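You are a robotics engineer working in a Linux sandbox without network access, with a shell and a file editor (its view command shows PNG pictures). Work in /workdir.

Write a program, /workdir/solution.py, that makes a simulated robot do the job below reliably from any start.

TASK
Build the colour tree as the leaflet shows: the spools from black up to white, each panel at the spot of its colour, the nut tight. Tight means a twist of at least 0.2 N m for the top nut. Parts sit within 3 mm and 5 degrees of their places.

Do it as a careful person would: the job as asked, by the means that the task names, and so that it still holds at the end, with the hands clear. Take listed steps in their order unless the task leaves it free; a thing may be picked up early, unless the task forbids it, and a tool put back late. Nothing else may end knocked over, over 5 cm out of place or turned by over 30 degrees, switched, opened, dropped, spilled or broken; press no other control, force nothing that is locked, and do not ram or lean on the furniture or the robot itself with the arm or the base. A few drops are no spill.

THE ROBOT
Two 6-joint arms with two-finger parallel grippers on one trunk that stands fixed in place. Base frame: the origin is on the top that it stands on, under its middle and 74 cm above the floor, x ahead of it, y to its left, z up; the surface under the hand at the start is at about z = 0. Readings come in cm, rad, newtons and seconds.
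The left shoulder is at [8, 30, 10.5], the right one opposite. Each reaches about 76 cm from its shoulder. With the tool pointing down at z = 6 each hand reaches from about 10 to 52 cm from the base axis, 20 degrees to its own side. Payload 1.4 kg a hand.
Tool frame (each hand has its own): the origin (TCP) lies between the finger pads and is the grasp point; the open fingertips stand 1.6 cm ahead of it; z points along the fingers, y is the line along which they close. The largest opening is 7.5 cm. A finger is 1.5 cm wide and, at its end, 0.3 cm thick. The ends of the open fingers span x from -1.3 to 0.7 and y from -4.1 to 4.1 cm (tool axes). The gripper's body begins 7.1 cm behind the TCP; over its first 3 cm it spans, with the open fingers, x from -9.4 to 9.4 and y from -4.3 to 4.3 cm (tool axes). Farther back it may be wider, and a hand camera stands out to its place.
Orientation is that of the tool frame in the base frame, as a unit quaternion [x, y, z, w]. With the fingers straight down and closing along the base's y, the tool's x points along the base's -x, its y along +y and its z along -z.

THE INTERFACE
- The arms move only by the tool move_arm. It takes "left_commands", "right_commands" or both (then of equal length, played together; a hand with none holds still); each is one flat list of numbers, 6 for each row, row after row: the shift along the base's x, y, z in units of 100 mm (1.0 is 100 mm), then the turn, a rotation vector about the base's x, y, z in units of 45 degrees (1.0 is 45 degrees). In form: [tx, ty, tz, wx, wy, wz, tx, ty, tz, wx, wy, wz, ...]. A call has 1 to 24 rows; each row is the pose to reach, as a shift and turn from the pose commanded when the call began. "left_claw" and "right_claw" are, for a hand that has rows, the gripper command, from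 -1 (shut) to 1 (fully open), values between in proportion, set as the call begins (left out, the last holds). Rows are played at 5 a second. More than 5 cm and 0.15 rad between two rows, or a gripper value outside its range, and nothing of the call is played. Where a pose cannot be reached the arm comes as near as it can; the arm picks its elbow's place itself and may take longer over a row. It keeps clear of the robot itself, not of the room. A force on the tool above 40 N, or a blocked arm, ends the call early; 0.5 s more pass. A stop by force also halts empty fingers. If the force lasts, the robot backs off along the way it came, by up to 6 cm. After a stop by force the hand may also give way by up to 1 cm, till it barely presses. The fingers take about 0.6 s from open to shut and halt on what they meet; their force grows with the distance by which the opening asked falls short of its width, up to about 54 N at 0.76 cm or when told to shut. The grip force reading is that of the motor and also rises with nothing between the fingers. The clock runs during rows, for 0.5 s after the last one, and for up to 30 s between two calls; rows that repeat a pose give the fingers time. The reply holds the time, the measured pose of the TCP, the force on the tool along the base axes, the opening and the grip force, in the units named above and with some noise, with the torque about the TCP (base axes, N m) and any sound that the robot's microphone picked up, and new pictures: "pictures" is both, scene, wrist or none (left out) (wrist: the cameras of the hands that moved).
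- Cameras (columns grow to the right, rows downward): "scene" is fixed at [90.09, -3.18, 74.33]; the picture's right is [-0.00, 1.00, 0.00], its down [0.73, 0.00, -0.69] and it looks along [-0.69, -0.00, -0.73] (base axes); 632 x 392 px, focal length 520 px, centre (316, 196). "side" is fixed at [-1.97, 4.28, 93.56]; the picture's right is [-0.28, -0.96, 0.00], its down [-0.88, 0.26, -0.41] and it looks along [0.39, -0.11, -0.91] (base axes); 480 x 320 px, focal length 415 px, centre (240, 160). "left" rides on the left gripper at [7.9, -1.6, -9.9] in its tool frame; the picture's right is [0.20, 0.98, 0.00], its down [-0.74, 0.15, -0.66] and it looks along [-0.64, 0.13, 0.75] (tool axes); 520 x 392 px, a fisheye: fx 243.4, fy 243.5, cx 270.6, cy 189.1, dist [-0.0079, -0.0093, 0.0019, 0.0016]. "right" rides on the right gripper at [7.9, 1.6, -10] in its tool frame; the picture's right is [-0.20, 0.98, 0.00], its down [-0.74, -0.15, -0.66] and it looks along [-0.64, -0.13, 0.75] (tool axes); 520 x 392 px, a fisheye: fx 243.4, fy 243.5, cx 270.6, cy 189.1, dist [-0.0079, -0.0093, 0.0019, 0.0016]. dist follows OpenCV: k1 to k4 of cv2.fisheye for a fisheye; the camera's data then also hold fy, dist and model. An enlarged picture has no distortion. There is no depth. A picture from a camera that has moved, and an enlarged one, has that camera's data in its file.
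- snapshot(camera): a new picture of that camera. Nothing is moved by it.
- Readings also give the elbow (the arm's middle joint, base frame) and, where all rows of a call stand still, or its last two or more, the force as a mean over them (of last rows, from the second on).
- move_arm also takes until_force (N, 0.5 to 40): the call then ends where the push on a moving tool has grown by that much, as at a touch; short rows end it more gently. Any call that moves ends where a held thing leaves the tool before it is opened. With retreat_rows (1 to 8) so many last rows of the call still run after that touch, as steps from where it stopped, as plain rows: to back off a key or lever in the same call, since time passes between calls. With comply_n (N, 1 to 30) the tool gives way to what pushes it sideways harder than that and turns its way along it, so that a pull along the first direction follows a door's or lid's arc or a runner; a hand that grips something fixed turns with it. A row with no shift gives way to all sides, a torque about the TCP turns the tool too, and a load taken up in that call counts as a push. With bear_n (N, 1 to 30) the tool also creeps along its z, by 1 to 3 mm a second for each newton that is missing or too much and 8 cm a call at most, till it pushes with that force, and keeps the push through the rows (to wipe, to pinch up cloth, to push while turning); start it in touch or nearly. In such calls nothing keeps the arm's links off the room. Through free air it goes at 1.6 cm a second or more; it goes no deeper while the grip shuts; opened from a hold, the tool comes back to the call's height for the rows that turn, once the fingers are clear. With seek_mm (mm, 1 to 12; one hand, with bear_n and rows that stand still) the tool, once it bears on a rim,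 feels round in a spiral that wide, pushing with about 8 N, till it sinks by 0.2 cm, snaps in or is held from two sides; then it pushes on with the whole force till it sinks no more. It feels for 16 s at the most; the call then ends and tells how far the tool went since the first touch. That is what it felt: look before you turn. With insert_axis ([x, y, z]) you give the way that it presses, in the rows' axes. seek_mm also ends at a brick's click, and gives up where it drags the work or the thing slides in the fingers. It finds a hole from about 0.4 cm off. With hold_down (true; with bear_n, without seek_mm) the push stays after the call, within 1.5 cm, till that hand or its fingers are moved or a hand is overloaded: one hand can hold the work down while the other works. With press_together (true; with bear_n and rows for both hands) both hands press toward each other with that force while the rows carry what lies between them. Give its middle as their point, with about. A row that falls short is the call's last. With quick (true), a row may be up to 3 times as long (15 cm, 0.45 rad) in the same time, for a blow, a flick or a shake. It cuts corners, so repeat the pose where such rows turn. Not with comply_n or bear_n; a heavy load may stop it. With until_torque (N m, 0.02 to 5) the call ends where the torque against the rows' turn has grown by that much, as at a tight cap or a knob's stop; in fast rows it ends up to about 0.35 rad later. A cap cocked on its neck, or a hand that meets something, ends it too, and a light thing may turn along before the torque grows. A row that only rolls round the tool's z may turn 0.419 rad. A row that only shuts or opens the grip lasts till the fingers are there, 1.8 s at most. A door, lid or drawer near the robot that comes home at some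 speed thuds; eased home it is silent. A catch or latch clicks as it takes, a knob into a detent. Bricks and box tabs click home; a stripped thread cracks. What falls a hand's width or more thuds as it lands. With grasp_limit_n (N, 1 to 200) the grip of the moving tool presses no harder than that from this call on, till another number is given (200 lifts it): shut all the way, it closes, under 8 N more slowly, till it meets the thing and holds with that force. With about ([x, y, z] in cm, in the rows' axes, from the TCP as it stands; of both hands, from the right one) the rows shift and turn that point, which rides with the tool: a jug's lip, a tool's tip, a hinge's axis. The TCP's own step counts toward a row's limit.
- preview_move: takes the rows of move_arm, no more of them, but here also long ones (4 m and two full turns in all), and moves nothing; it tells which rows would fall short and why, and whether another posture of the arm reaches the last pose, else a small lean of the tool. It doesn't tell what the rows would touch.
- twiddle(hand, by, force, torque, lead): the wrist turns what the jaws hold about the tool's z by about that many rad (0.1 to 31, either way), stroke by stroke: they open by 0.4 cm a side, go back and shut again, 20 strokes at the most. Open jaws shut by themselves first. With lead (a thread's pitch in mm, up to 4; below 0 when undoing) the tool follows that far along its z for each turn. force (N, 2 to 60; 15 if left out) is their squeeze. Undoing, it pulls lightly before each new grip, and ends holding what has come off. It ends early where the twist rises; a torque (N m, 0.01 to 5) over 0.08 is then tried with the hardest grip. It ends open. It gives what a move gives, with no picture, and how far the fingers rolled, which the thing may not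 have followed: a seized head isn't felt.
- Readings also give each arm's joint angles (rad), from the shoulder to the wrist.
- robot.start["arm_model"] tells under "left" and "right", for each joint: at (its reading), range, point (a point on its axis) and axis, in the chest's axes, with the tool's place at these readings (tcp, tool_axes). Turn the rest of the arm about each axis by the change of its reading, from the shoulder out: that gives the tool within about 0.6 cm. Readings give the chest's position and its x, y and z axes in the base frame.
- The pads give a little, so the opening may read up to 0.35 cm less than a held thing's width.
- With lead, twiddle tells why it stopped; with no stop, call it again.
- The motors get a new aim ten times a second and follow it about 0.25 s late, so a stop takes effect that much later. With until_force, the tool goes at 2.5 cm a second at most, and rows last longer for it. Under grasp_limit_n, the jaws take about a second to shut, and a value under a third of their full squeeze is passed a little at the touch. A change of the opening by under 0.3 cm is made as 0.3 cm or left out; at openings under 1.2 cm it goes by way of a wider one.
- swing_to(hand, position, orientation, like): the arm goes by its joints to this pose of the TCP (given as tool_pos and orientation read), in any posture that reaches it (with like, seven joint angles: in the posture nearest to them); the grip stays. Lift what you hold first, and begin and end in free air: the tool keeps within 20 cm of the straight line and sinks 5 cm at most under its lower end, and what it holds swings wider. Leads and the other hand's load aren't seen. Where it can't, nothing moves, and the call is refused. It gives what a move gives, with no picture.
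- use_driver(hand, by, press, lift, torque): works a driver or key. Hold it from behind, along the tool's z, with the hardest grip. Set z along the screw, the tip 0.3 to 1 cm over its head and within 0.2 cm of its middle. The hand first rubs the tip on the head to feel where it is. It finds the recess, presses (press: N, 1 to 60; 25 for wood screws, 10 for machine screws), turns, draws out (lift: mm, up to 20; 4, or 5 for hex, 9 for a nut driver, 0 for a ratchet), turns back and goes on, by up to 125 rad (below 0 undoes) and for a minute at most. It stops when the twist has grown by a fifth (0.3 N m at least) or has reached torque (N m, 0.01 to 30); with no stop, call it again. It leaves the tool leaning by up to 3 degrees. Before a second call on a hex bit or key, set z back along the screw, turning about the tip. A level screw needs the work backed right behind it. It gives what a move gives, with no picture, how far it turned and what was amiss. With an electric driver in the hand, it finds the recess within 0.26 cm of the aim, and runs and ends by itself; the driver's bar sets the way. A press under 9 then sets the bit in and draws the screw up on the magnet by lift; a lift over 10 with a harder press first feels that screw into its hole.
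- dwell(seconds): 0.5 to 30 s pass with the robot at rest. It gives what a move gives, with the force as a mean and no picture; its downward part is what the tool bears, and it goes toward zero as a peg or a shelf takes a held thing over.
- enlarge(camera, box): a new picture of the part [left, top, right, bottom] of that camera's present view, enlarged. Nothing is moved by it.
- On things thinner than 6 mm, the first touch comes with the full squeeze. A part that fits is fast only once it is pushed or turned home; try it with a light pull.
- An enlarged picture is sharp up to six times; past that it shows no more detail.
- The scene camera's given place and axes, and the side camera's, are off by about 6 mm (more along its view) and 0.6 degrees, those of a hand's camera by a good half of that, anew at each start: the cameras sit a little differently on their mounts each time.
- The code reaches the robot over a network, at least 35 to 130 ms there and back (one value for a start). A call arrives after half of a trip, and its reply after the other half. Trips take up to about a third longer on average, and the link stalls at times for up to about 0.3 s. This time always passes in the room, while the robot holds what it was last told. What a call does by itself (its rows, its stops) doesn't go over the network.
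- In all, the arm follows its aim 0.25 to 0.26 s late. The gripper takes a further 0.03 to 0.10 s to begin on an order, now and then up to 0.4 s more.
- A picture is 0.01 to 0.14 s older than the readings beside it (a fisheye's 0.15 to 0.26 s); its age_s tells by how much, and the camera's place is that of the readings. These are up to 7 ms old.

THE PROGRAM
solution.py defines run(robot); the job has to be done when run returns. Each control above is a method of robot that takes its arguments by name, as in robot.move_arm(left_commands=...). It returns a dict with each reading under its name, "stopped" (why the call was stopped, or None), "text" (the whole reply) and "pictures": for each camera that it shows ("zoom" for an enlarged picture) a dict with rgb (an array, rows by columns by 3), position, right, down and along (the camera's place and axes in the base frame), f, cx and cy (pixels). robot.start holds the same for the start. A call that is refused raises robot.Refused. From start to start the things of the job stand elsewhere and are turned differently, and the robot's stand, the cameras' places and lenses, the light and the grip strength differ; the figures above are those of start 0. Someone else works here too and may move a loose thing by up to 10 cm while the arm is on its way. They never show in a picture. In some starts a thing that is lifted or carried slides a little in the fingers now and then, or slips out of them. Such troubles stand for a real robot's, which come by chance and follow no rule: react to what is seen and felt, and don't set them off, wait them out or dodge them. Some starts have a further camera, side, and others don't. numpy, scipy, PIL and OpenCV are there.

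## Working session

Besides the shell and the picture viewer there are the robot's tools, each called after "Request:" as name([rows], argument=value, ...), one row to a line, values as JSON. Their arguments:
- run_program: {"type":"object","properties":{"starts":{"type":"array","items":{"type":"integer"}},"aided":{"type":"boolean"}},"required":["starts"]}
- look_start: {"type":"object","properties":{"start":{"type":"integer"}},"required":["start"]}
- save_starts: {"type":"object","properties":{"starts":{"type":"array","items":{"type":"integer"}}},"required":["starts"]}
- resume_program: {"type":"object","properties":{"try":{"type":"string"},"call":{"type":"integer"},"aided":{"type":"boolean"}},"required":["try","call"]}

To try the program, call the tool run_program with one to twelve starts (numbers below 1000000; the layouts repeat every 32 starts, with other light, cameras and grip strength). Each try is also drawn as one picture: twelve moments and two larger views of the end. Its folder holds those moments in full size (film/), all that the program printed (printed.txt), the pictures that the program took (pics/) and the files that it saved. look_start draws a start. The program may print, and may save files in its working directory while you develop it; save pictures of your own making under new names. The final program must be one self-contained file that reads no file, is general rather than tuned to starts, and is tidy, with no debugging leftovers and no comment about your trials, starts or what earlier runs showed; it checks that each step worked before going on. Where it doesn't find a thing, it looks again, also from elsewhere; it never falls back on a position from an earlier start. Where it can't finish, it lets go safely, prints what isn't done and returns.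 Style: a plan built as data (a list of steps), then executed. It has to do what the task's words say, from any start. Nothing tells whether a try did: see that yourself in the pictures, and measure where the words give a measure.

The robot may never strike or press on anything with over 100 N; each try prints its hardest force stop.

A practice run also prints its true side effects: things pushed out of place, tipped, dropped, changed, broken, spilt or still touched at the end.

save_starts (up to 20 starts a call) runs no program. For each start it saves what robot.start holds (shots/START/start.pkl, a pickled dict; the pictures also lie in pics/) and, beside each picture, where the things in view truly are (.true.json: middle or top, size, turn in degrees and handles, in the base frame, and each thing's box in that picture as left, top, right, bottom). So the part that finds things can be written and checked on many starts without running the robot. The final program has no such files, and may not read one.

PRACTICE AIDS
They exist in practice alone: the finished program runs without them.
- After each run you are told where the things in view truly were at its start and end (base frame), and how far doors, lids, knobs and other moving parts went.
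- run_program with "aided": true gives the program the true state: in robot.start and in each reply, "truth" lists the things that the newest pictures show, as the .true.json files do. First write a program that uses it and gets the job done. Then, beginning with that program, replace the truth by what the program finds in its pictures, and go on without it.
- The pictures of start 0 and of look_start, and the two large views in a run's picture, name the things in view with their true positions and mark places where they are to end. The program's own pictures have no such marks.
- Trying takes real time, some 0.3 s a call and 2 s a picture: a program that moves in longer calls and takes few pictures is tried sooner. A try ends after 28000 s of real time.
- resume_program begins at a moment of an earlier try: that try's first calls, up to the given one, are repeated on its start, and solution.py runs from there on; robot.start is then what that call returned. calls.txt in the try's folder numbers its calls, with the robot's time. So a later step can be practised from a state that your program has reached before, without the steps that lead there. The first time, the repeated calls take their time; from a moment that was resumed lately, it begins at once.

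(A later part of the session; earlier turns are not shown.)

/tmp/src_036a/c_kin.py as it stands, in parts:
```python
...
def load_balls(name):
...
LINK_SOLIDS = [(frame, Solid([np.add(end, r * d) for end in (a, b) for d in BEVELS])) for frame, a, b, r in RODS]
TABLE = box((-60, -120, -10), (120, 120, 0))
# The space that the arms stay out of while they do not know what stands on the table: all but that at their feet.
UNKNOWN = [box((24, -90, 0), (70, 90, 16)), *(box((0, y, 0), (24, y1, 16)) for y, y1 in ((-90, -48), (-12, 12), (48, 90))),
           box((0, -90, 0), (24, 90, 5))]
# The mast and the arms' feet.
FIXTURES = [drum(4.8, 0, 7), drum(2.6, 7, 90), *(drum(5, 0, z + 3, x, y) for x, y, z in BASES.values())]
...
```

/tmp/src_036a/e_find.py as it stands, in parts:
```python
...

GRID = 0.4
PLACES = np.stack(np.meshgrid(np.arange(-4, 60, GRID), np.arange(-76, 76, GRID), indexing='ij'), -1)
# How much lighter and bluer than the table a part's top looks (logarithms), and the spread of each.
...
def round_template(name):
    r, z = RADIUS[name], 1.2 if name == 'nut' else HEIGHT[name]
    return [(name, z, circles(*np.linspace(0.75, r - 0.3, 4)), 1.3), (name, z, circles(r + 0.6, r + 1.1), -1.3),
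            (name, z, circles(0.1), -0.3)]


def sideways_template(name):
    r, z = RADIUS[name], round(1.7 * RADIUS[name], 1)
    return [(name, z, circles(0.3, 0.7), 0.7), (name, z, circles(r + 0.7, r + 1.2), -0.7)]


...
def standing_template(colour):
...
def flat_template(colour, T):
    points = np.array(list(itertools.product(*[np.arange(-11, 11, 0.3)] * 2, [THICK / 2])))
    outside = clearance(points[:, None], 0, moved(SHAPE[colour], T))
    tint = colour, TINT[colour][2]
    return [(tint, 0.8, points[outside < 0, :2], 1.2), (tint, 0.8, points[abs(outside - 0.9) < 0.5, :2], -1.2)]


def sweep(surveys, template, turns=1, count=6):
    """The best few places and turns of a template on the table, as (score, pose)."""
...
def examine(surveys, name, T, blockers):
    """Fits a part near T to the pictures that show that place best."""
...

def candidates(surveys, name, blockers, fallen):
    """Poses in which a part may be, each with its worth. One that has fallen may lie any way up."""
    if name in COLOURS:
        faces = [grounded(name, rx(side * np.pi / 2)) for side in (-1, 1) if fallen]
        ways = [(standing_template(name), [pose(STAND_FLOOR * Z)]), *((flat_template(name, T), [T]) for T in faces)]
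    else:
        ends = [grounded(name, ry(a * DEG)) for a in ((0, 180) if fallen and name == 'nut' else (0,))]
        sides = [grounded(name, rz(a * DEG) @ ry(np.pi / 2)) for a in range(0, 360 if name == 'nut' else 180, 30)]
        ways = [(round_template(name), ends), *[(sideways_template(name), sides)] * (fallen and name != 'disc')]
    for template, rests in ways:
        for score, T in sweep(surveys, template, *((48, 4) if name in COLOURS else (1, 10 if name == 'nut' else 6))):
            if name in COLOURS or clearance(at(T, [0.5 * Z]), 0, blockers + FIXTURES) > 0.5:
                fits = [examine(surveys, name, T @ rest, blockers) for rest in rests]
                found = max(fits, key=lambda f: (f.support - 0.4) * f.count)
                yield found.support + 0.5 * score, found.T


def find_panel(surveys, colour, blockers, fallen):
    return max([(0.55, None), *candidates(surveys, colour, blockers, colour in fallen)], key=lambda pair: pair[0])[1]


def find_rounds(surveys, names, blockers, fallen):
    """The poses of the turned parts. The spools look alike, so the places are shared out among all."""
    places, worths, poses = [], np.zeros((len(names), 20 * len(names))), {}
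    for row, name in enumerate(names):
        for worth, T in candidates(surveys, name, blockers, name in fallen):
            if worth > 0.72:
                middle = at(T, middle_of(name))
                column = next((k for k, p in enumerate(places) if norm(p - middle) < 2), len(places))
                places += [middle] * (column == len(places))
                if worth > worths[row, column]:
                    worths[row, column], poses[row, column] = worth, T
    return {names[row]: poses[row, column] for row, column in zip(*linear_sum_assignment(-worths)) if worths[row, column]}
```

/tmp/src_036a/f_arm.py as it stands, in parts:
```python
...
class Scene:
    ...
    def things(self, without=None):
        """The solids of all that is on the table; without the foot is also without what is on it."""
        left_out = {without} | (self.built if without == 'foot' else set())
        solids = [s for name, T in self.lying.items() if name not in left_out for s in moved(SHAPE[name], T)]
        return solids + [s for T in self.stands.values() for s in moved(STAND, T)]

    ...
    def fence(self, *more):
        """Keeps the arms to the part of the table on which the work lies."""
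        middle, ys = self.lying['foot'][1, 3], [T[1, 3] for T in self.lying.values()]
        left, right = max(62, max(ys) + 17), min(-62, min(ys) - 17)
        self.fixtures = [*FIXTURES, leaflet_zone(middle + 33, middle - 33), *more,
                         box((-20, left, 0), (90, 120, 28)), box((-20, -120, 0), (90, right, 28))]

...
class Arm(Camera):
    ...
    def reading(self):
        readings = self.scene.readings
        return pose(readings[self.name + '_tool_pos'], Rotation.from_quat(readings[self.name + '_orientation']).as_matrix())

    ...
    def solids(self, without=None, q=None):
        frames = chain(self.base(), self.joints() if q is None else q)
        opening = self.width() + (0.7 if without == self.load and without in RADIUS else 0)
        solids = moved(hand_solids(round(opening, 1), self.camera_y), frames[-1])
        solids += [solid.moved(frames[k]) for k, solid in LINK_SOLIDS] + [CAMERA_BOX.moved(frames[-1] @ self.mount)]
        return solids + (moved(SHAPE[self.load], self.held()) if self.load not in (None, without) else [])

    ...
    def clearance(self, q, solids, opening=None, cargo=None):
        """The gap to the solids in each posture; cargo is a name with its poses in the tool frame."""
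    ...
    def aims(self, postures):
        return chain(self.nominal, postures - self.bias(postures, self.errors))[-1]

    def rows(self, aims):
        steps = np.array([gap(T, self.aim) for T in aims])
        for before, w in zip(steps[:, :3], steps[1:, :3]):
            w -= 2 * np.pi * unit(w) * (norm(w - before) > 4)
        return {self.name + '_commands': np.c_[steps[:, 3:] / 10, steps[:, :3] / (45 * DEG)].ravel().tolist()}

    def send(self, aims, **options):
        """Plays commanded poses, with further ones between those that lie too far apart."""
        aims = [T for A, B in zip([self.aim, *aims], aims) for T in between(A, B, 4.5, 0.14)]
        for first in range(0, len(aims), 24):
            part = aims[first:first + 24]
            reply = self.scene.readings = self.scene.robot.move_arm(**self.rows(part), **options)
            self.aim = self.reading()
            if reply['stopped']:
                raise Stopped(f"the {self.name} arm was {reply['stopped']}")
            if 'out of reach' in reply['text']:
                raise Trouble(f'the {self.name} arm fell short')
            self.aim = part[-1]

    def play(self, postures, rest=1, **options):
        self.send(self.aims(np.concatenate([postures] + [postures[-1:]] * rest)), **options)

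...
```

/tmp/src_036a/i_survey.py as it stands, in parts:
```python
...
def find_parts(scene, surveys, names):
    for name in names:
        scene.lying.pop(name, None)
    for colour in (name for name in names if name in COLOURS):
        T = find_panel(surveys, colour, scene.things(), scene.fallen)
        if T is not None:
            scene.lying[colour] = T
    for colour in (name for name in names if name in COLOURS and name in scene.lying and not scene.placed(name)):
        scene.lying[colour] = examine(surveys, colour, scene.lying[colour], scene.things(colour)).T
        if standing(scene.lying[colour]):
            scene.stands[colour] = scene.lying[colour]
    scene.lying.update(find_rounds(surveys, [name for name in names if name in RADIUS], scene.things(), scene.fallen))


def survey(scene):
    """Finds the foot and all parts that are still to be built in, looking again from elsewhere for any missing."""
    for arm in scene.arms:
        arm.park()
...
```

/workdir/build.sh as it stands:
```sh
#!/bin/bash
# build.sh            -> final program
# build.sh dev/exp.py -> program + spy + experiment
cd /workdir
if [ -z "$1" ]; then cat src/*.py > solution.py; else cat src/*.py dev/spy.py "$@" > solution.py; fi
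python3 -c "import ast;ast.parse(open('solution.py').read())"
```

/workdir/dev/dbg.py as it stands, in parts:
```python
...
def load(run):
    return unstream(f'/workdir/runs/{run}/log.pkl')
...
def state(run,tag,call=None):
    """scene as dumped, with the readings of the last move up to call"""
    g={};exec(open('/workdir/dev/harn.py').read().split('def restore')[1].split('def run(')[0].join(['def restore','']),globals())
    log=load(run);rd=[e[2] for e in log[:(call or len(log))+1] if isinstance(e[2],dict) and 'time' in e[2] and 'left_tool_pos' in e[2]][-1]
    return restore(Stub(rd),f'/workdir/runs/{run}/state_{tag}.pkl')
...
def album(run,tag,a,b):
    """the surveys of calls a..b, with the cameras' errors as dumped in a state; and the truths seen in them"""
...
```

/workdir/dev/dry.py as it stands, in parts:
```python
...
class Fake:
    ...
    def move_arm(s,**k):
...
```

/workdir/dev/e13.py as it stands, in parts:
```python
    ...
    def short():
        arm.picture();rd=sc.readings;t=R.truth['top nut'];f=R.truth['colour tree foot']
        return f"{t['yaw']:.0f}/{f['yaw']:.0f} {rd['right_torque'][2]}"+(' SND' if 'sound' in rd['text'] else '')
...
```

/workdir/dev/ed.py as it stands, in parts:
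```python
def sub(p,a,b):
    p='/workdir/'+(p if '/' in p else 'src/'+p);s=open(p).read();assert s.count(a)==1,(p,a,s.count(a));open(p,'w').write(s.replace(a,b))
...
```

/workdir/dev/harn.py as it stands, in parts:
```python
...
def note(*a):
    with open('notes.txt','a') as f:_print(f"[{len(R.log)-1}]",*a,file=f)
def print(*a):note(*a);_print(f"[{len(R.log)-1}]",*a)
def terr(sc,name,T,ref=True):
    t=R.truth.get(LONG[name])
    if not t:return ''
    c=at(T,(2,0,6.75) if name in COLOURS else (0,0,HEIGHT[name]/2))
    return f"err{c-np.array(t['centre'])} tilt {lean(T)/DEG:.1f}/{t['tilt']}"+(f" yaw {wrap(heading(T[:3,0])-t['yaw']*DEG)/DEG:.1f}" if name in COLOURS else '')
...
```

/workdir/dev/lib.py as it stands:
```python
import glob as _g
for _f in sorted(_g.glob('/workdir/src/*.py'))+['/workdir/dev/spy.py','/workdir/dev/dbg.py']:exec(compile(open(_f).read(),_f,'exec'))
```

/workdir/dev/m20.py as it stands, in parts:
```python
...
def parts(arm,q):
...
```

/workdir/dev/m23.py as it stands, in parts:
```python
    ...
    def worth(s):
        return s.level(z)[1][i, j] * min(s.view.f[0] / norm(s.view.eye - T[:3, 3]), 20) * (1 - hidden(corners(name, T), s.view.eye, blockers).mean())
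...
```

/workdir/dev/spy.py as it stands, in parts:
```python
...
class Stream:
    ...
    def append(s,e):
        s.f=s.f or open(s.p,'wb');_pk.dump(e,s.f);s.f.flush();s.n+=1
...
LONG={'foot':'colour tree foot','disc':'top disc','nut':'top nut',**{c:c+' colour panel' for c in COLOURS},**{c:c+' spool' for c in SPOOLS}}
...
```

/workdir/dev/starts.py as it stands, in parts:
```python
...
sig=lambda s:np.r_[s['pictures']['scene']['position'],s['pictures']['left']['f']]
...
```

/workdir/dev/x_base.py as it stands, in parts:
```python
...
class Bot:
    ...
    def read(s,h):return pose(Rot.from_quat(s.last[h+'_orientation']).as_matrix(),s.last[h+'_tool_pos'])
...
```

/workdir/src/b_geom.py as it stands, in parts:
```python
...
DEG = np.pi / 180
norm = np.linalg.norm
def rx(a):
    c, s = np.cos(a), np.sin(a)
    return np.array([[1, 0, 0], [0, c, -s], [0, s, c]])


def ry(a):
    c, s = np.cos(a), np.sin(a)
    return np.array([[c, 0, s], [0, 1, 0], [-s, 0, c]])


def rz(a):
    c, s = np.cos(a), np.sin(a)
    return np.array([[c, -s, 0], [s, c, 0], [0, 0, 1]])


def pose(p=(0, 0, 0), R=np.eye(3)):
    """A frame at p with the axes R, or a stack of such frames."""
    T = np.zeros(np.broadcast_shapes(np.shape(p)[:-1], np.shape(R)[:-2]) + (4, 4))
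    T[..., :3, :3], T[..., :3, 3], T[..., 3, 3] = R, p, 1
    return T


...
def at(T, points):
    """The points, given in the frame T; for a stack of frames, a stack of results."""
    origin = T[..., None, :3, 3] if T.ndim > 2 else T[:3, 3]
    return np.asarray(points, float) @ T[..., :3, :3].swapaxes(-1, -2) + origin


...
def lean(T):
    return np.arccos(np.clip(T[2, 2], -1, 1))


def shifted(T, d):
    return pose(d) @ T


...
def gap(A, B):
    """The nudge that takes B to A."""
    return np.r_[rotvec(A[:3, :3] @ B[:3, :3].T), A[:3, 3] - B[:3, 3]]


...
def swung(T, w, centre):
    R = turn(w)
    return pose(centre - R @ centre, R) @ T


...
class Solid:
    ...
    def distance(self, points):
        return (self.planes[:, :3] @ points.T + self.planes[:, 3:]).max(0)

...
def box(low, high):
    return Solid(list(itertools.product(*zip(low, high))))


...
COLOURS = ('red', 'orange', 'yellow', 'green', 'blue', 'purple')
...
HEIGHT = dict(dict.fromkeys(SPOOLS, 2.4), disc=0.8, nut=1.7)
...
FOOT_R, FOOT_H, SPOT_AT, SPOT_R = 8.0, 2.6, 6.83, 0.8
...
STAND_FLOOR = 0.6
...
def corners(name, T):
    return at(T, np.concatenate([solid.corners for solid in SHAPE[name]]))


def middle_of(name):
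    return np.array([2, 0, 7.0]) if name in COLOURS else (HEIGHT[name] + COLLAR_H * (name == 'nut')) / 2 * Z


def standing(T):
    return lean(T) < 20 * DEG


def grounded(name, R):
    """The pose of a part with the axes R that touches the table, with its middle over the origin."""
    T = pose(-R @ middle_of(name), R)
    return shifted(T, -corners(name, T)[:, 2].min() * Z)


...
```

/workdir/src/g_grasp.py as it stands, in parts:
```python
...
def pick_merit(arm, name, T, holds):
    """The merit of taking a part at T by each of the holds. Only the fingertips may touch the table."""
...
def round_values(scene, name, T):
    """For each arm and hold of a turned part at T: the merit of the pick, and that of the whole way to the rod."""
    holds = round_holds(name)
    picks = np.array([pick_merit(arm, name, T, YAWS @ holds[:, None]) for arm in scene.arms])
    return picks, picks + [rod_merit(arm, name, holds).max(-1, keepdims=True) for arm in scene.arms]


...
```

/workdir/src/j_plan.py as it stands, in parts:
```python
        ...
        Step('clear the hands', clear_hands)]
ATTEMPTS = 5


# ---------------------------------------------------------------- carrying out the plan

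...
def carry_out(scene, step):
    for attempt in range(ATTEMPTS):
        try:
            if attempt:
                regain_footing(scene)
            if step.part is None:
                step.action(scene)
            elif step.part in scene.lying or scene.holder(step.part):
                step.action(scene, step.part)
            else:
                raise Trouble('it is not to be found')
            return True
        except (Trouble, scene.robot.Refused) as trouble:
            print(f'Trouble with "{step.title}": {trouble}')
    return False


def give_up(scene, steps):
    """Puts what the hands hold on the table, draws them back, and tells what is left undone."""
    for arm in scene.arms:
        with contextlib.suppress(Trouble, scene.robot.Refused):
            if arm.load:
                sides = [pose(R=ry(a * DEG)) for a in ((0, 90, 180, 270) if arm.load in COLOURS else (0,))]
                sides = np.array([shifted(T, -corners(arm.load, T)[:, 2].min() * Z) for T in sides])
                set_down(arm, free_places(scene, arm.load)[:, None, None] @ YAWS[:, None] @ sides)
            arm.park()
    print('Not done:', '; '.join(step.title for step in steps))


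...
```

View /tmp/a.png

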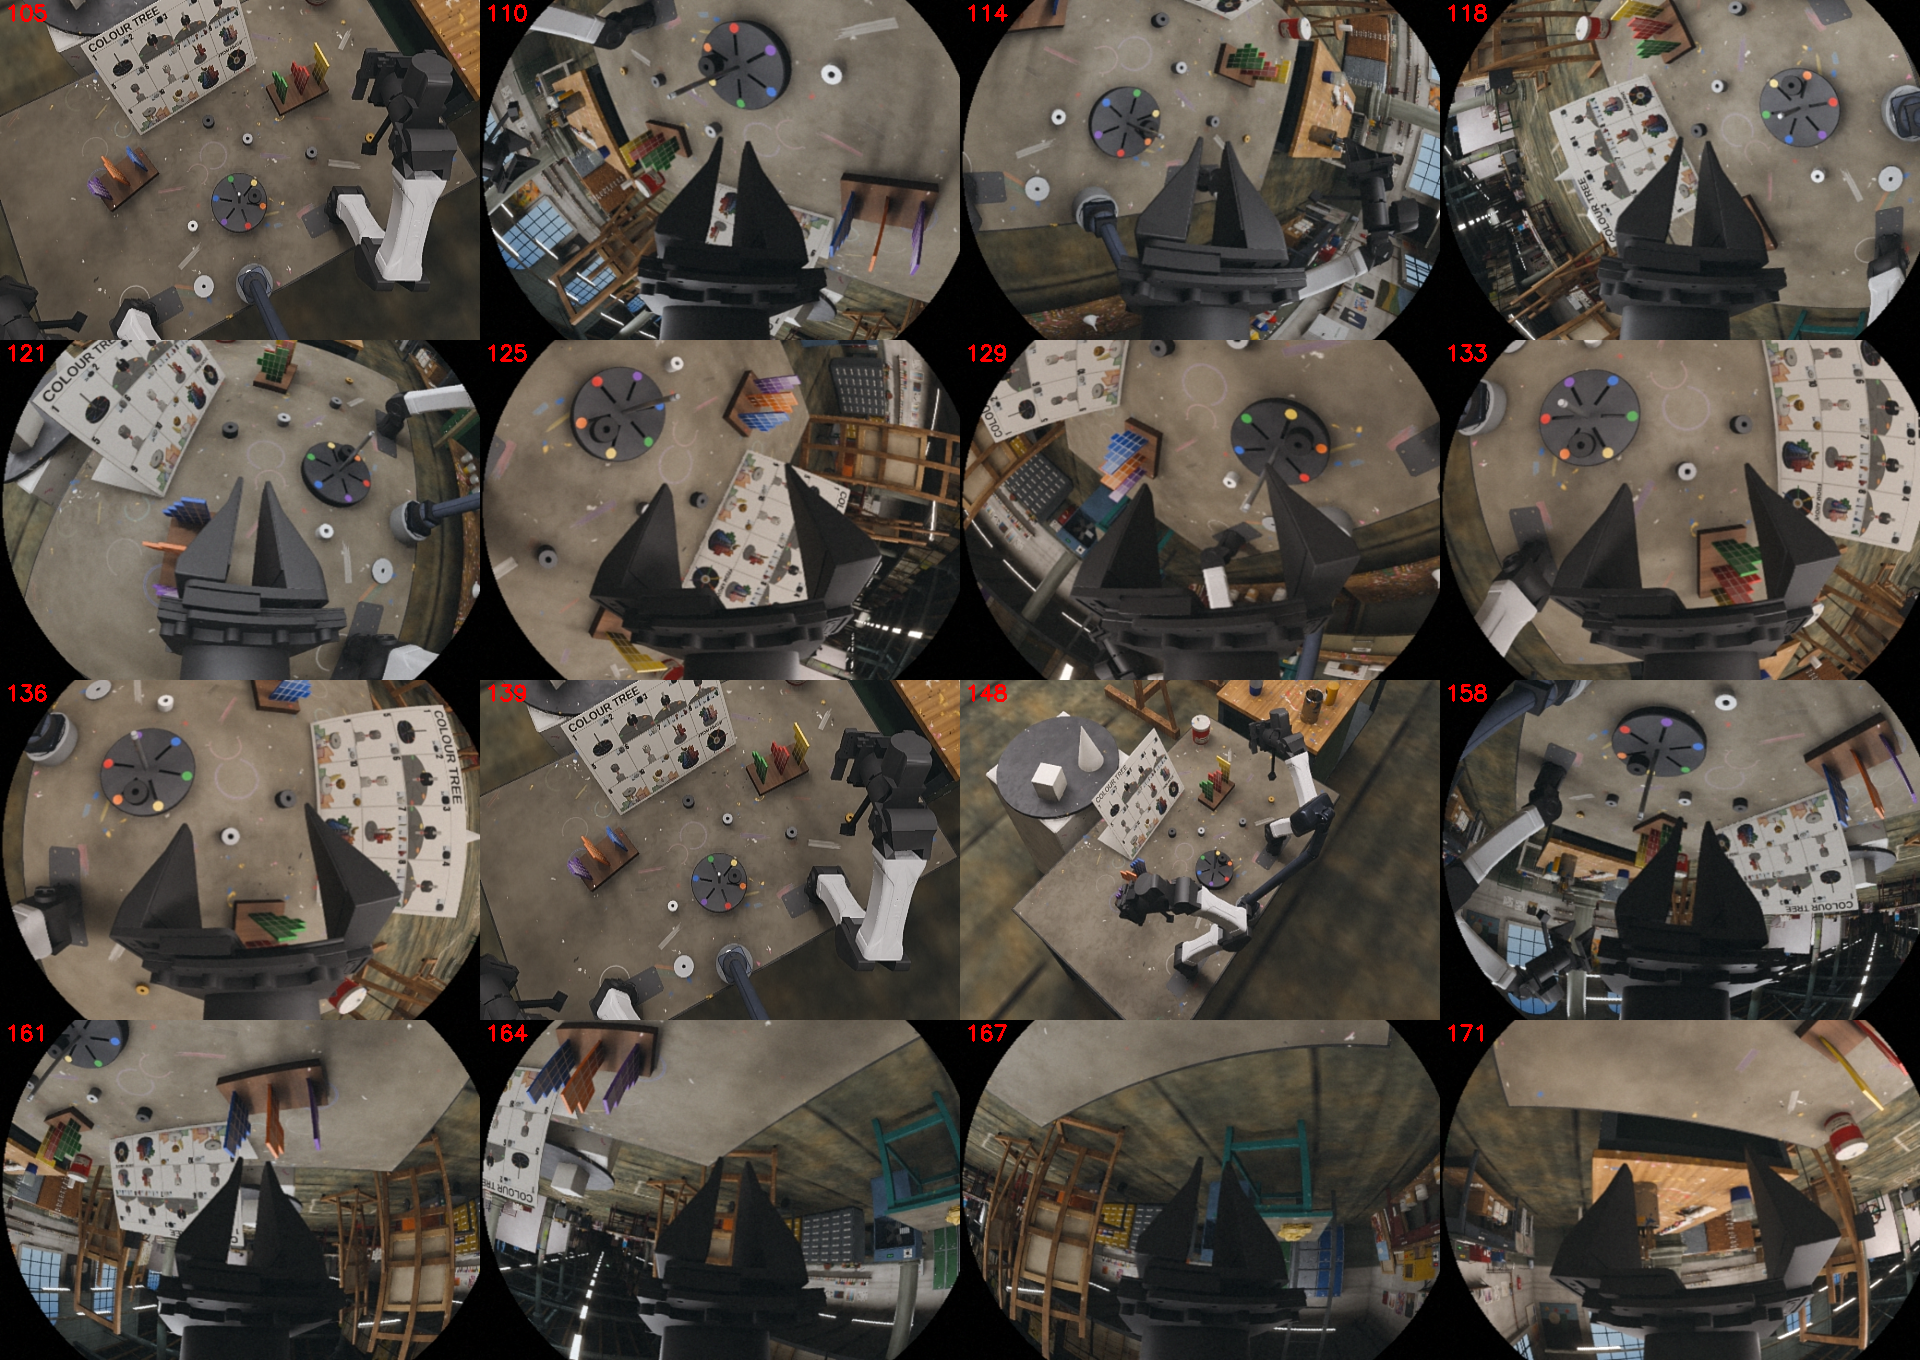

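```bash
cd /workdir && export OMP_NUM_THREADS=1 OPENBLAS_NUM_THREADS=1 && cat > dev/m47.py <<'E'
exec(open('dev/lib.py').read())
sc,sv,th=album('036_start38','black1',100,179);name='black';t=th[LONG[name]];print(t['centre'])
sc.lying.pop(name,None);bl=sc.things();foot=sc.lying['foot'];t0=time.time()
spots=[foot@pose(rz(a)@X*r+FOOT_H*Z) for r,n in((3.2,8),(6,14)) for a in np.arange(n)*2*np.pi/n]
for nm in ('black','white','nut','disc'):
  out=[]
  for T in spots:
    f=examine(sv,nm,T,bl);out.append((round(f.support,2),f.count,at(f.T,middle_of(nm))))
  print(nm,*sorted(out,key=lambda o:-o[0])[:4],round(time.time()-t0),sep='\n  ')
out=[]
for T in spots:
  for a in range(0,180,45):
    f=examine(sv,name,T@grounded(name, rz(a * DEG) @ ry(np.pi / 2)),bl);out.append((round(f.support,2),f.count,at(f.T,middle_of(name))))
print(*sorted(out,key=lambda o:-o[0])[:4],round(time.time()-t0),sep='\n  ')
E
python3 dev/m47.py
```

```text
[19.9, -10.3, 3.8]
black
  (np.float64(0.7), 530, array([19.19, -9.05,  3.8 ]))
  (np.float64(0.69), 536, array([19.07, -9.3 ,  3.8 ]))
  (np.float64(0.69), 535, array([19.88, -9.93,  3.8 ]))
  (np.float64(0.69), 538, array([21.02, -9.53,  3.8 ]))
  7
white
  (np.float64(0.36), 445, array([14.92, -7.88,  3.8 ]))
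  (np.float64(0.35), 463, array([18.08, -7.85,  3.8 ]))
  (np.float64(0.35), 463, array([ 16.37, -10.12,   3.8 ]))
  (np.float64(0.33), 439, array([14.59, -5.23,  3.8 ]))
  13
nut
  (np.float64(0.37), 436, array([ 16.56, -10.47,   3.75]))
  (np.float64(0.36), 436, array([17.79, -8.84,  3.75]))
  (np.float64(0.36), 438, array([19.33, -9.69,  3.75]))
  (np.float64(0.36), 403, array([ 17.94, -11.45,   3.75]))
  18
disc
  (np.float64(0.4), 628, array([18.32, -8.13,  3.  ]))
  (np.float64(0.4), 630, array([20.01, -9.08,  3.  ]))
  (np.float64(0.4), 632, array([17.01, -9.88,  3.  ]))
  (np.float64(0.4), 556, array([ 18.86, -11.52,   3.  ]))
  25
(np.float64(0.45), 369, array([ 16.5 , -10.92,   4.5 ]))
  (np.float64(0.44), 527, array([18.4, -9.1,  4.5]))
  (np.float64(0.44), 525, array([ 17.7 , -10.17,   4.5 ]))
  (np.float64(0.43), 515, array([21.68, -8.82,  4.5 ]))
  104
```

```bash
cd /workdir && export OMP_NUM_THREADS=1 OPENBLAS_NUM_THREADS=1 && rm -rf /tmp/src_037a && cp -r src /tmp/src_037a && python3 - <<'E'
exec(open('dev/ed.py').read())
s=open('src/e_find.py').read()
a=s.index('def candidates(');b=s.index('def find_panel(')
s=s[:a]+'''def best_of(fits):
    return max(fits, key=lambda f: (f.support - 0.4) * f.count)


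def propped(name, T, solids):
    """The pose T, tipped and raised as the part would come to rest on the low ones among the solids."""
    balls, middle = load_balls(name), at(T, middle_of(name))
    poses = np.array([swung(T, rz(a * DEG) @ X * tip * DEG, middle) for a in range(0, 360, 15) for tip in range(0, 40, 3)])
    points = at(poses, balls[:, :3])
    floor = np.zeros(points.shape[:2])
    for solid in (solid for solid in solids if solid.corners[:, 2].max() < 3):
        over = solid.distance(points.reshape(-1, 3) * (1, 1, 0) + solid.centre * Z).reshape(floor.shape) < 0
        floor = np.maximum(floor, over * solid.corners[:, 2].max())
    lifts = (floor + balls[:, 3] - points[..., 2]).max(1)
    return shifted(poses[lifts.argmin()], lifts.min() * Z)


def ways_to_rest(name, fallen):
    """Templates, each with the poses in which a part looks like it. One that has fallen may lie any way up."""
    if name in COLOURS:
        faces = [grounded(name, rx(side * np.pi / 2)) for side in (-1, 1) if fallen]
        return [(standing_template(name), [pose(STAND_FLOOR * Z)]), *((flat_template(name, T), [T]) for T in faces)]
    ends = [grounded(name, ry(a * DEG)) for a in ((0, 180) if fallen and name == 'nut' else (0,))]
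    sides = [grounded(name, rz(a * DEG) @ ry(np.pi / 2)) for a in range(0, 360 if name == 'nut' else 180, 30)]
    return [(round_template(name), ends), *[(sideways_template(name), sides)] * (fallen and name != 'disc')]


def candidates(surveys, name, blockers, fallen):
    """Poses in which a part may be, each with its worth."""
    for template, rests in ways_to_rest(name, fallen):
        for score, T in sweep(surveys, template, *((48, 4) if name in COLOURS else (1, 10 if name == 'nut' else 6))):
            guesses = [T @ rest for rest in rests]
            if name in COLOURS and not standing(guesses[0]):
                guesses.append(propped(name, guesses[0], blockers))
            if name in COLOURS or clearance(at(T, [0.5 * Z]), 0, blockers + FIXTURES) > 0.5:
                found = best_of(examine(surveys, name, guess, blockers) for guess in guesses)
                if name in COLOURS or found.support > 0.36:
                    yield found.support + 0.5 * score, found.T


'''+s[b:]
s+='''

def find_on_foot(surveys, name, foot, blockers):
    """The pose of a turned part that has fallen onto the foot, where its shade may not stand out."""
    spots = [foot @ pose(rz(2 * np.pi * k / n) @ X * r + FOOT_H * Z) for r, n in ((3.2, 8), (6, 14)) for k in range(n)]
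    for _, rests in ways_to_rest(name, True):
        found = best_of(examine(surveys, name, spot @ rest, blockers) for spot in spots for rest in rests)
        if found.support > 0.55:
            return examine(surveys, name, found.T, blockers).T
    return None
'''
open('src/e_find.py','w').write(s)
sub('i_survey.py','''    scene.lying.update(find_rounds(surveys, [name for name in names if name in RADIUS], scene.things(), scene.fallen))
''','''    scene.lying.update(find_rounds(surveys, [name for name in names if name in RADIUS], scene.things(), scene.fallen))
    for name in (name for name in names if name in RADIUS and name in scene.fallen and name not in scene.lying):
        T = find_on_foot(surveys, name, scene.lying['foot'], scene.things())
        if T is not None:
            scene.lying[name] = T
''')
sub('f_arm.py','''            part = aims[first:first + 24]
            reply''','''            before, part = self.aim, aims[first:first + 24]
            reply''')
sub('f_arm.py','''            if 'out of reach' in reply['text']:
                raise''','''            if 'out of reach' in reply['text']:
                self.retrace([before, *part])
                raise''')
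sub('f_arm.py','''    def play(self, postures''','''    def retrace(self, trail):
        """Steps back along the trail in a single row, as the controller may bar the pose where an arm fell short."""
        for T in [T for T in trail if norm(gap(T, self.aim) * [32, 32, 32, 1, 1, 1]) < 4.5][:1]:
            self.scene.readings = self.scene.robot.move_arm(**self.rows([T, T]))
            self.aim = self.reading() if 'out of reach' in self.scene.readings['text'] else T

    def play(self, postures''')
E
cat > dev/m48.py <<'E'
# supports of the true finds in first surveys
exec(open('dev/lib.py').read())
for run in sys.argv[1:]:
  st=pickle.load(open(f'runs/{run}/state_2.pkl','rb'));sc,sv,th=album(run,2,4,st['call']);o=[]
  L={n:sc.lying.pop(n) for n in RADIUS if n in sc.lying}
  for n,T in L.items():o.append(f"{n[:3]} {examine(sv,n,T,sc.things()).support:.2f}")
  print(run,*o,flush=True)
E
(python3 dev/m48.py 034_start3{2,3,4,5,6,7,8} &  python3 dev/m48.py 034_start{39,41,42,43} 035_start{66,70,76,77}; wait) 2>&1 | tail -20
```

```text
034_start39 bla 0.84 dar 0.83 mid 0.81 lig 0.77 whi 0.71 dis 0.44 nut 0.76
034_start32 bla 0.82 dar 0.81 mid 0.80 lig 0.75 whi 0.68 dis 0.73 nut 0.76
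Traceback (most recent call last):
  File "/workdir/dev/m48.py", line 4, in <module>
    st=pickle.load(open(f'runs/{run}/state_2.pkl','rb'));sc,sv,th=album(run,2,4,st['call']);o=[]
                   ~~~~^^^^^^^^^^^^^^^^^^^^^^^^^^^^^^^^
FileNotFoundError: [Errno 2] No such file or directory: 'runs/034_start33/state_2.pkl'
034_start41 bla 0.81 dar 0.76 mid 0.84 lig 0.75 whi 0.68 dis 0.71 nut 0.78
034_start42 bla 0.83 dar 0.84 mid 0.81 lig 0.74 whi 0.72 dis 0.70 nut 0.80
034_start43 bla 0.82 dar 0.78 mid 0.77 lig 0.80 whi 0.70 dis 0.68 nut 0.74
035_start66 bla 0.83 dar 0.84 mid 0.77 lig 0.76 whi 0.76 dis 0.83 nut 0.71
035_start70 bla 0.83 dar 0.85 mid 0.83 lig 0.75 whi 0.67 dis 0.77 nut 0.74
035_start76 bla 0.82 dar 0.80 mid 0.74 lig 0.72 whi 0.76 dis 0.73 nut 0.74
035_start77 bla 0.84 dar 0.81 mid 0.79 lig 0.76 whi 0.72 dis 0.72 nut 0.60
```

```bash
cd /workdir && export OMP_NUM_THREADS=1 OPENBLAS_NUM_THREADS=1 && cat > dev/m49.py <<'E'
# m49.py RUN state a b name : find_parts after a drop
exec(open('dev/lib.py').read())
sc,sv,th=album(sys.argv[1],sys.argv[2],*map(int,sys.argv[3:5]));name=sys.argv[5];t0=time.time()
for a in sc.arms:a.load=None
sc.fallen={name};find_parts(sc,sv,[n for n in (*COLOURS,*RADIUS) if n not in sc.built]);T=sc.lying.get(name);t=th[LONG[name]]
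print(sys.argv[1],name,'true',t['centre'],t['tilt'],'found',T is not None and (at(T,(2,0,6.75) if name in COLOURS else (0,0,HEIGHT[name]/2)),round(lean(T)/DEG),T[2,:3],examine(sv,name,T,sc.things(name)).support),round(time.time()-t0))
if T is not None:
  if name in COLOURS:print([np.max(pick_merit(a,name,T,h(name)[0])).round(2) for a in sc.arms for h in (panel_holds,edge_holds)])
  else:print(round_values(sc,name,T)[1].max((1,2)))
E
(python3 dev/m49.py 036_start38 black1 100 179 black; python3 dev/m49.py 036_start38 yellow1 588 672 yellow) & (python3 dev/m49.py 036_start66 orange0 493 595 orange;  python3 dev/m49.py 036_start70 red0 318 396 red); wait
```

```text
036_start38 black true [19.9, -10.3, 3.8] 0 found (array([10.42, 74.27,  1.9 ]), 90, array([-1.,  0.,  0.]), np.float64(0.5380228926808289)) 58
[-inf -inf]
036_start70 red true [8.2, -4.4, 0.3] 90 found (array([ 7.59, -3.68,  0.41]), 90, array([ 0.02, -1.  ,  0.  ]), np.float64(0.7634518074910926)) 56
[np.float64(-inf), np.float64(0.47), np.float64(-inf), np.float64(-0.2)]
036_start38 yellow true [28.6, -13.8, 1.9] 95 found (array([ 28.51, -13.92,   1.6 ]), 95, array([-0.25,  0.96, -0.09]), np.float64(0.7300042943285726)) 53
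[np.float64(-inf), np.float64(-inf), np.float64(-inf), np.float64(1.07)]Traceback (most recent call last):
  File "/workdir/dev/m49.py", line 5, in <module>
    sc.fallen={name};find_parts(sc,sv,[n for n in (*COLOURS,*RADIUS) if n not in sc.built]);T=sc.lying.get(name);t=th[LONG[name]]
                                                                                                                   ~~^^^^^^^^^^^^
KeyError: 'orange colour panel'
```

```bash
cd /workdir && export OMP_NUM_THREADS=1 OPENBLAS_NUM_THREADS=1 && python3 - <<'E'
exec(open('dev/ed.py').read())
sub('c_kin.py','''TABLE = box((-60, -120, -10), (120, 120, 0))
''','''TABLE = box((-60, -120, -10), (120, 120, 0))
# The arms keep within this distance to either side, unless a panel stands farther out.
SPAN = 62
''')
sub('f_arm.py',"max(62, max(ys) + 17), min(-62, min(ys) - 17)","max(SPAN, max(ys) + 17), min(-SPAN, min(ys) - 17)")
sub('e_find.py',"if name in COLOURS or clearance(at(T, [0.5 * Z]), 0, blockers + FIXTURES) > 0.5:","if name in COLOURS or abs(T[1, 3]) < SPAN and clearance(at(T, [0.5 * Z]), 0, blockers + FIXTURES) > 0.5:")
E
python3 dev/m49.py 036_start38 black1 100 179 black & python3 - <<'E'
exec(open('dev/lib.py').read())
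for s in range(16):
    th={}
    for f in glob.glob(f'shots/{s}/pics/*.true.json'):
        for t in json.load(open(f))['things']:th[t['name']]=t
    c=lambda n:np.array(th[LONG[n]]['centre'][:2]).round() if LONG[n] in th else None
    ys=[th[LONG[n]]['centre'][1] for n in RADIUS if LONG[n] in th];yp=[th[LONG[n]]['centre'][1] for n in COLOURS if LONG[n] in th]
    lf=[(t['centre'],t['yaw'],t['size']) for n,t in th.items() if 'leaflet' in n]
    print(s,'foot',c('foot'),'rounds y',min(ys),max(ys),'panels',min(yp),max(yp),lf)
E
wait
```

```text
0 foot [40. -3.] rounds y -36.2 18.5 panels -31.6 25.1 []
1 foot [38. 10.] rounds y -17.4 26.3 panels -17.8 46.1 []
2 foot [37. 19.] rounds y -13.1 48.2 panels -11.4 50.5 [([59.8, 12.2, 13.3], -93.0, [42.0, 19.3, 26.5])]
3 foot [32.  4.] rounds y -27.7 50.3 panels -21.1 33.9 []
4 foot [38.  9.] rounds y -23.5 33.5 panels -20.7 38.7 []
5 foot [34. 17.] rounds y -22.5 48.4 panels -7.8 49.1 [([64.9, 21.7, 13.3], -90.0, [42.0, 19.3, 26.5])]
6 foot [21. -6.] rounds y -49.2 12.8 panels -43.0 27.5 []
7 foot [39. 13.] rounds y -31.0 38.6 panels -16.1 46.6 []
8 foot [ 37. -28.] rounds y -57.3 -3.2 panels -60.9 0.0 []
9 foot [34.  7.] rounds y -22.4 45.1 panels -22.2 32.6 []
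10 foot [39. -7.] rounds y -32.9 20.9 panels -36.9 28.0 []
11 foot [31. 12.] rounds y -11.6 45.1 panels -17.9 36.4 []
12 foot [39. 21.] rounds y -10.4 62.5 panels -5.2 49.5 [([59.6, 15.2, 13.3], -91.0, [42.0, 19.3, 26.5])]
13 foot [41. 24.] rounds y -8.8 49.9 panels -10.3 52.9 []
14 foot [36.  2.] rounds y -40.2 35.1 panels -31.0 31.5 []
15 foot [33. 24.] rounds y -17.5 51.1 panels -2.3 50.4 []
036_start38 black true [19.9, -10.3, 3.8] 0 found (array([19.56, -9.81,  3.8 ]), 0, array([ 0., -0.,  1.]), np.float64(0.6932619903821079)) 57
[0.56 2.23]
```

```bash
cd /workdir && export OMP_NUM_THREADS=1 OPENBLAS_NUM_THREADS=1 && python3 - <<'E'
exec(open('dev/ed.py').read())
sub('c_kin.py','''# The arms keep within this distance to either side, unless a panel stands farther out.
SPAN = 62
''','')
sub('f_arm.py',"max(SPAN, max(ys) + 17), min(-SPAN, min(ys) - 17)","max(62, max(ys) + 17), min(-62, min(ys) - 17)")
sub('e_find.py',"abs(T[1, 3]) < SPAN and ","")
s=open('src/e_find.py').read()
a=s.index('def find_rounds(');b=s.index('def find_on_foot(')
s=s[:a]+s[b:].rstrip('\n')+'''


def find_rounds(surveys, names, foot, blockers, fallen):
    """The poses of the turned parts. The spools look alike, so the places are shared out among all."""
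    places, worths, poses = [], np.zeros((len(names), 20 * len(names))), {}
    for row, name in enumerate(names):
        for worth, T in candidates(surveys, name, blockers, name in fallen):
            if worth > 0.72 and abs(T[1, 3] - foot[1, 3]) < HALF_TABLE:
                middle = at(T, middle_of(name))
                column = next((k for k, p in enumerate(places) if norm(p - middle) < 2), len(places))
                places += [middle] * (column == len(places))
                if worth > worths[row, column]:
                    worths[row, column], poses[row, column] = worth, T
    found = {names[row]: poses[row, column] for row, column in zip(*linear_sum_assignment(-worths)) if worths[row, column]}
    on_foot = {name: find_on_foot(surveys, name, foot, blockers) for name in names if name in fallen and name not in found}
    return found | {name: T for name, T in on_foot.items() if T is not None}
'''
s=s.replace("GRID = 0.4\n","GRID, HALF_TABLE = 0.4, 60\n")
open('src/e_find.py','w').write(s)
sub('i_survey.py','''    scene.lying.update(find_rounds(surveys, [name for name in names if name in RADIUS], scene.things(), scene.fallen))
    for name in (name for name in names if name in RADIUS and name in scene.fallen and name not in scene.lying):
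        T = find_on_foot(surveys, name, scene.lying['foot'], scene.things())
        if T is not None:
            scene.lying[name] = T
''','''    rounds = [name for name in names if name in RADIUS]
    scene.lying |= find_rounds(surveys, rounds, scene.lying['foot'], scene.things(), scene.fallen)
''')
sub('j_plan.py',"        except (Trouble, scene.robot.Refused) as trouble:","        except (*SETBACKS, scene.robot.Refused) as trouble:")
sub('j_plan.py',"        with contextlib.suppress(Trouble, scene.robot.Refused):\n            if arm.load:","        with contextlib.suppress(*SETBACKS, scene.robot.Refused):\n            if arm.load:")
sub('j_plan.py',"ATTEMPTS = 5\n","ATTEMPTS = 5\n# What calls for another attempt: trouble at the table, or pictures that leave nothing to compute with.\nSETBACKS = Trouble, ValueError, LookupError, ArithmeticError, cv2.error\n")
sub('dev/harn.py',"def print(*a):note(*a);","def print(*a):\n    import sys\n    e=sys.exc_info()[1]\n    if e and not isinstance(e,Trouble):note(_tb.format_exc())\n    note(*a);")
E
grep -n "def print" -A5 dev/harn.py; python3 dev/m49.py 036_start38 black1 100 179 black & python3 dev/dry.py 12; wait; cat dev/starts.py; python3 -c "
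import pickle;print(sorted(pickle.load(open('dev/sig.pkl','rb'))))"
```

```text
9:def print(*a):
10-    import sys
11-    e=sys.exc_info()[1]
12-    if e and not isinstance(e,Trouble):note(_tb.format_exc())
13-    note(*a);_print(f"[{len(R.log)-1}]",*a)
14-def terr(sc,name,T,ref=True):
036_start38 black true [19.9, -10.3, 3.8] 0 found (array([19.56, -9.81,  3.8 ]), 0, array([ 0., -0.,  1.]), np.float64(0.6932619903821079)) 60
[0.56 2.23]
12 bla 19 dar 20 mid 17 lig 15 whi 15 yel 53 ora 29 red 31 pur 43 blu 22 gre 39 dis 15 nut 50 red 0 ora 3 yel 1 gre 2 blu 2 pur 0 cle 1 rows 3348 cpu 77
# signature of each start that was run or saved -> /workdir/dev/sig.pkl
exec(open('/workdir/dev/lib.py').read())
o={}
sig=lambda s:np.r_[s['pictures']['scene']['position'],s['pictures']['left']['f']]
for d in sorted(glob.glob('/workdir/runs/03[2-9]*/log.pkl')+glob.glob('/workdir/runs/0[4-9]*/log.pkl')):
    s=pickle.load(open(d,'rb'))[2];k=int(d.split('start')[1].split('/')[0])
    if k in o and norm(o[k]-sig(s))>.01:print('differs',k,o[k],sig(s))
    o[k]=sig(s)
for d in glob.glob('/workdir/shots/*/start.pkl'):o[int(d.split('/')[-2])]=sig(pickle.load(open(d,'rb')))
pickle.dump(o,open('/workdir/dev/sig.pkl','wb'));print(sorted(o));print(min(norm(o[a]-o[b]) for a in o for b in o if a!=b))
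[0, 1, 2, 3, 4, 5, 6, 7, 8, 9, 10, 11, 12, 13, 14, 15, 32, 33, 34, 35, 36, 37, 38, 39, 41, 42, 43, 46, 66, 70, 76, 77]
```

```bash
cd /workdir && ./build.sh dev/harn.py && free -m | head -2 && df -h /workdir | tail -1
```

```text
               total        used        free      shared  buff/cache   available
Mem:            3984         402        2883          13         963        3582
/dev/vda        252G   18G   64G  23% /
```

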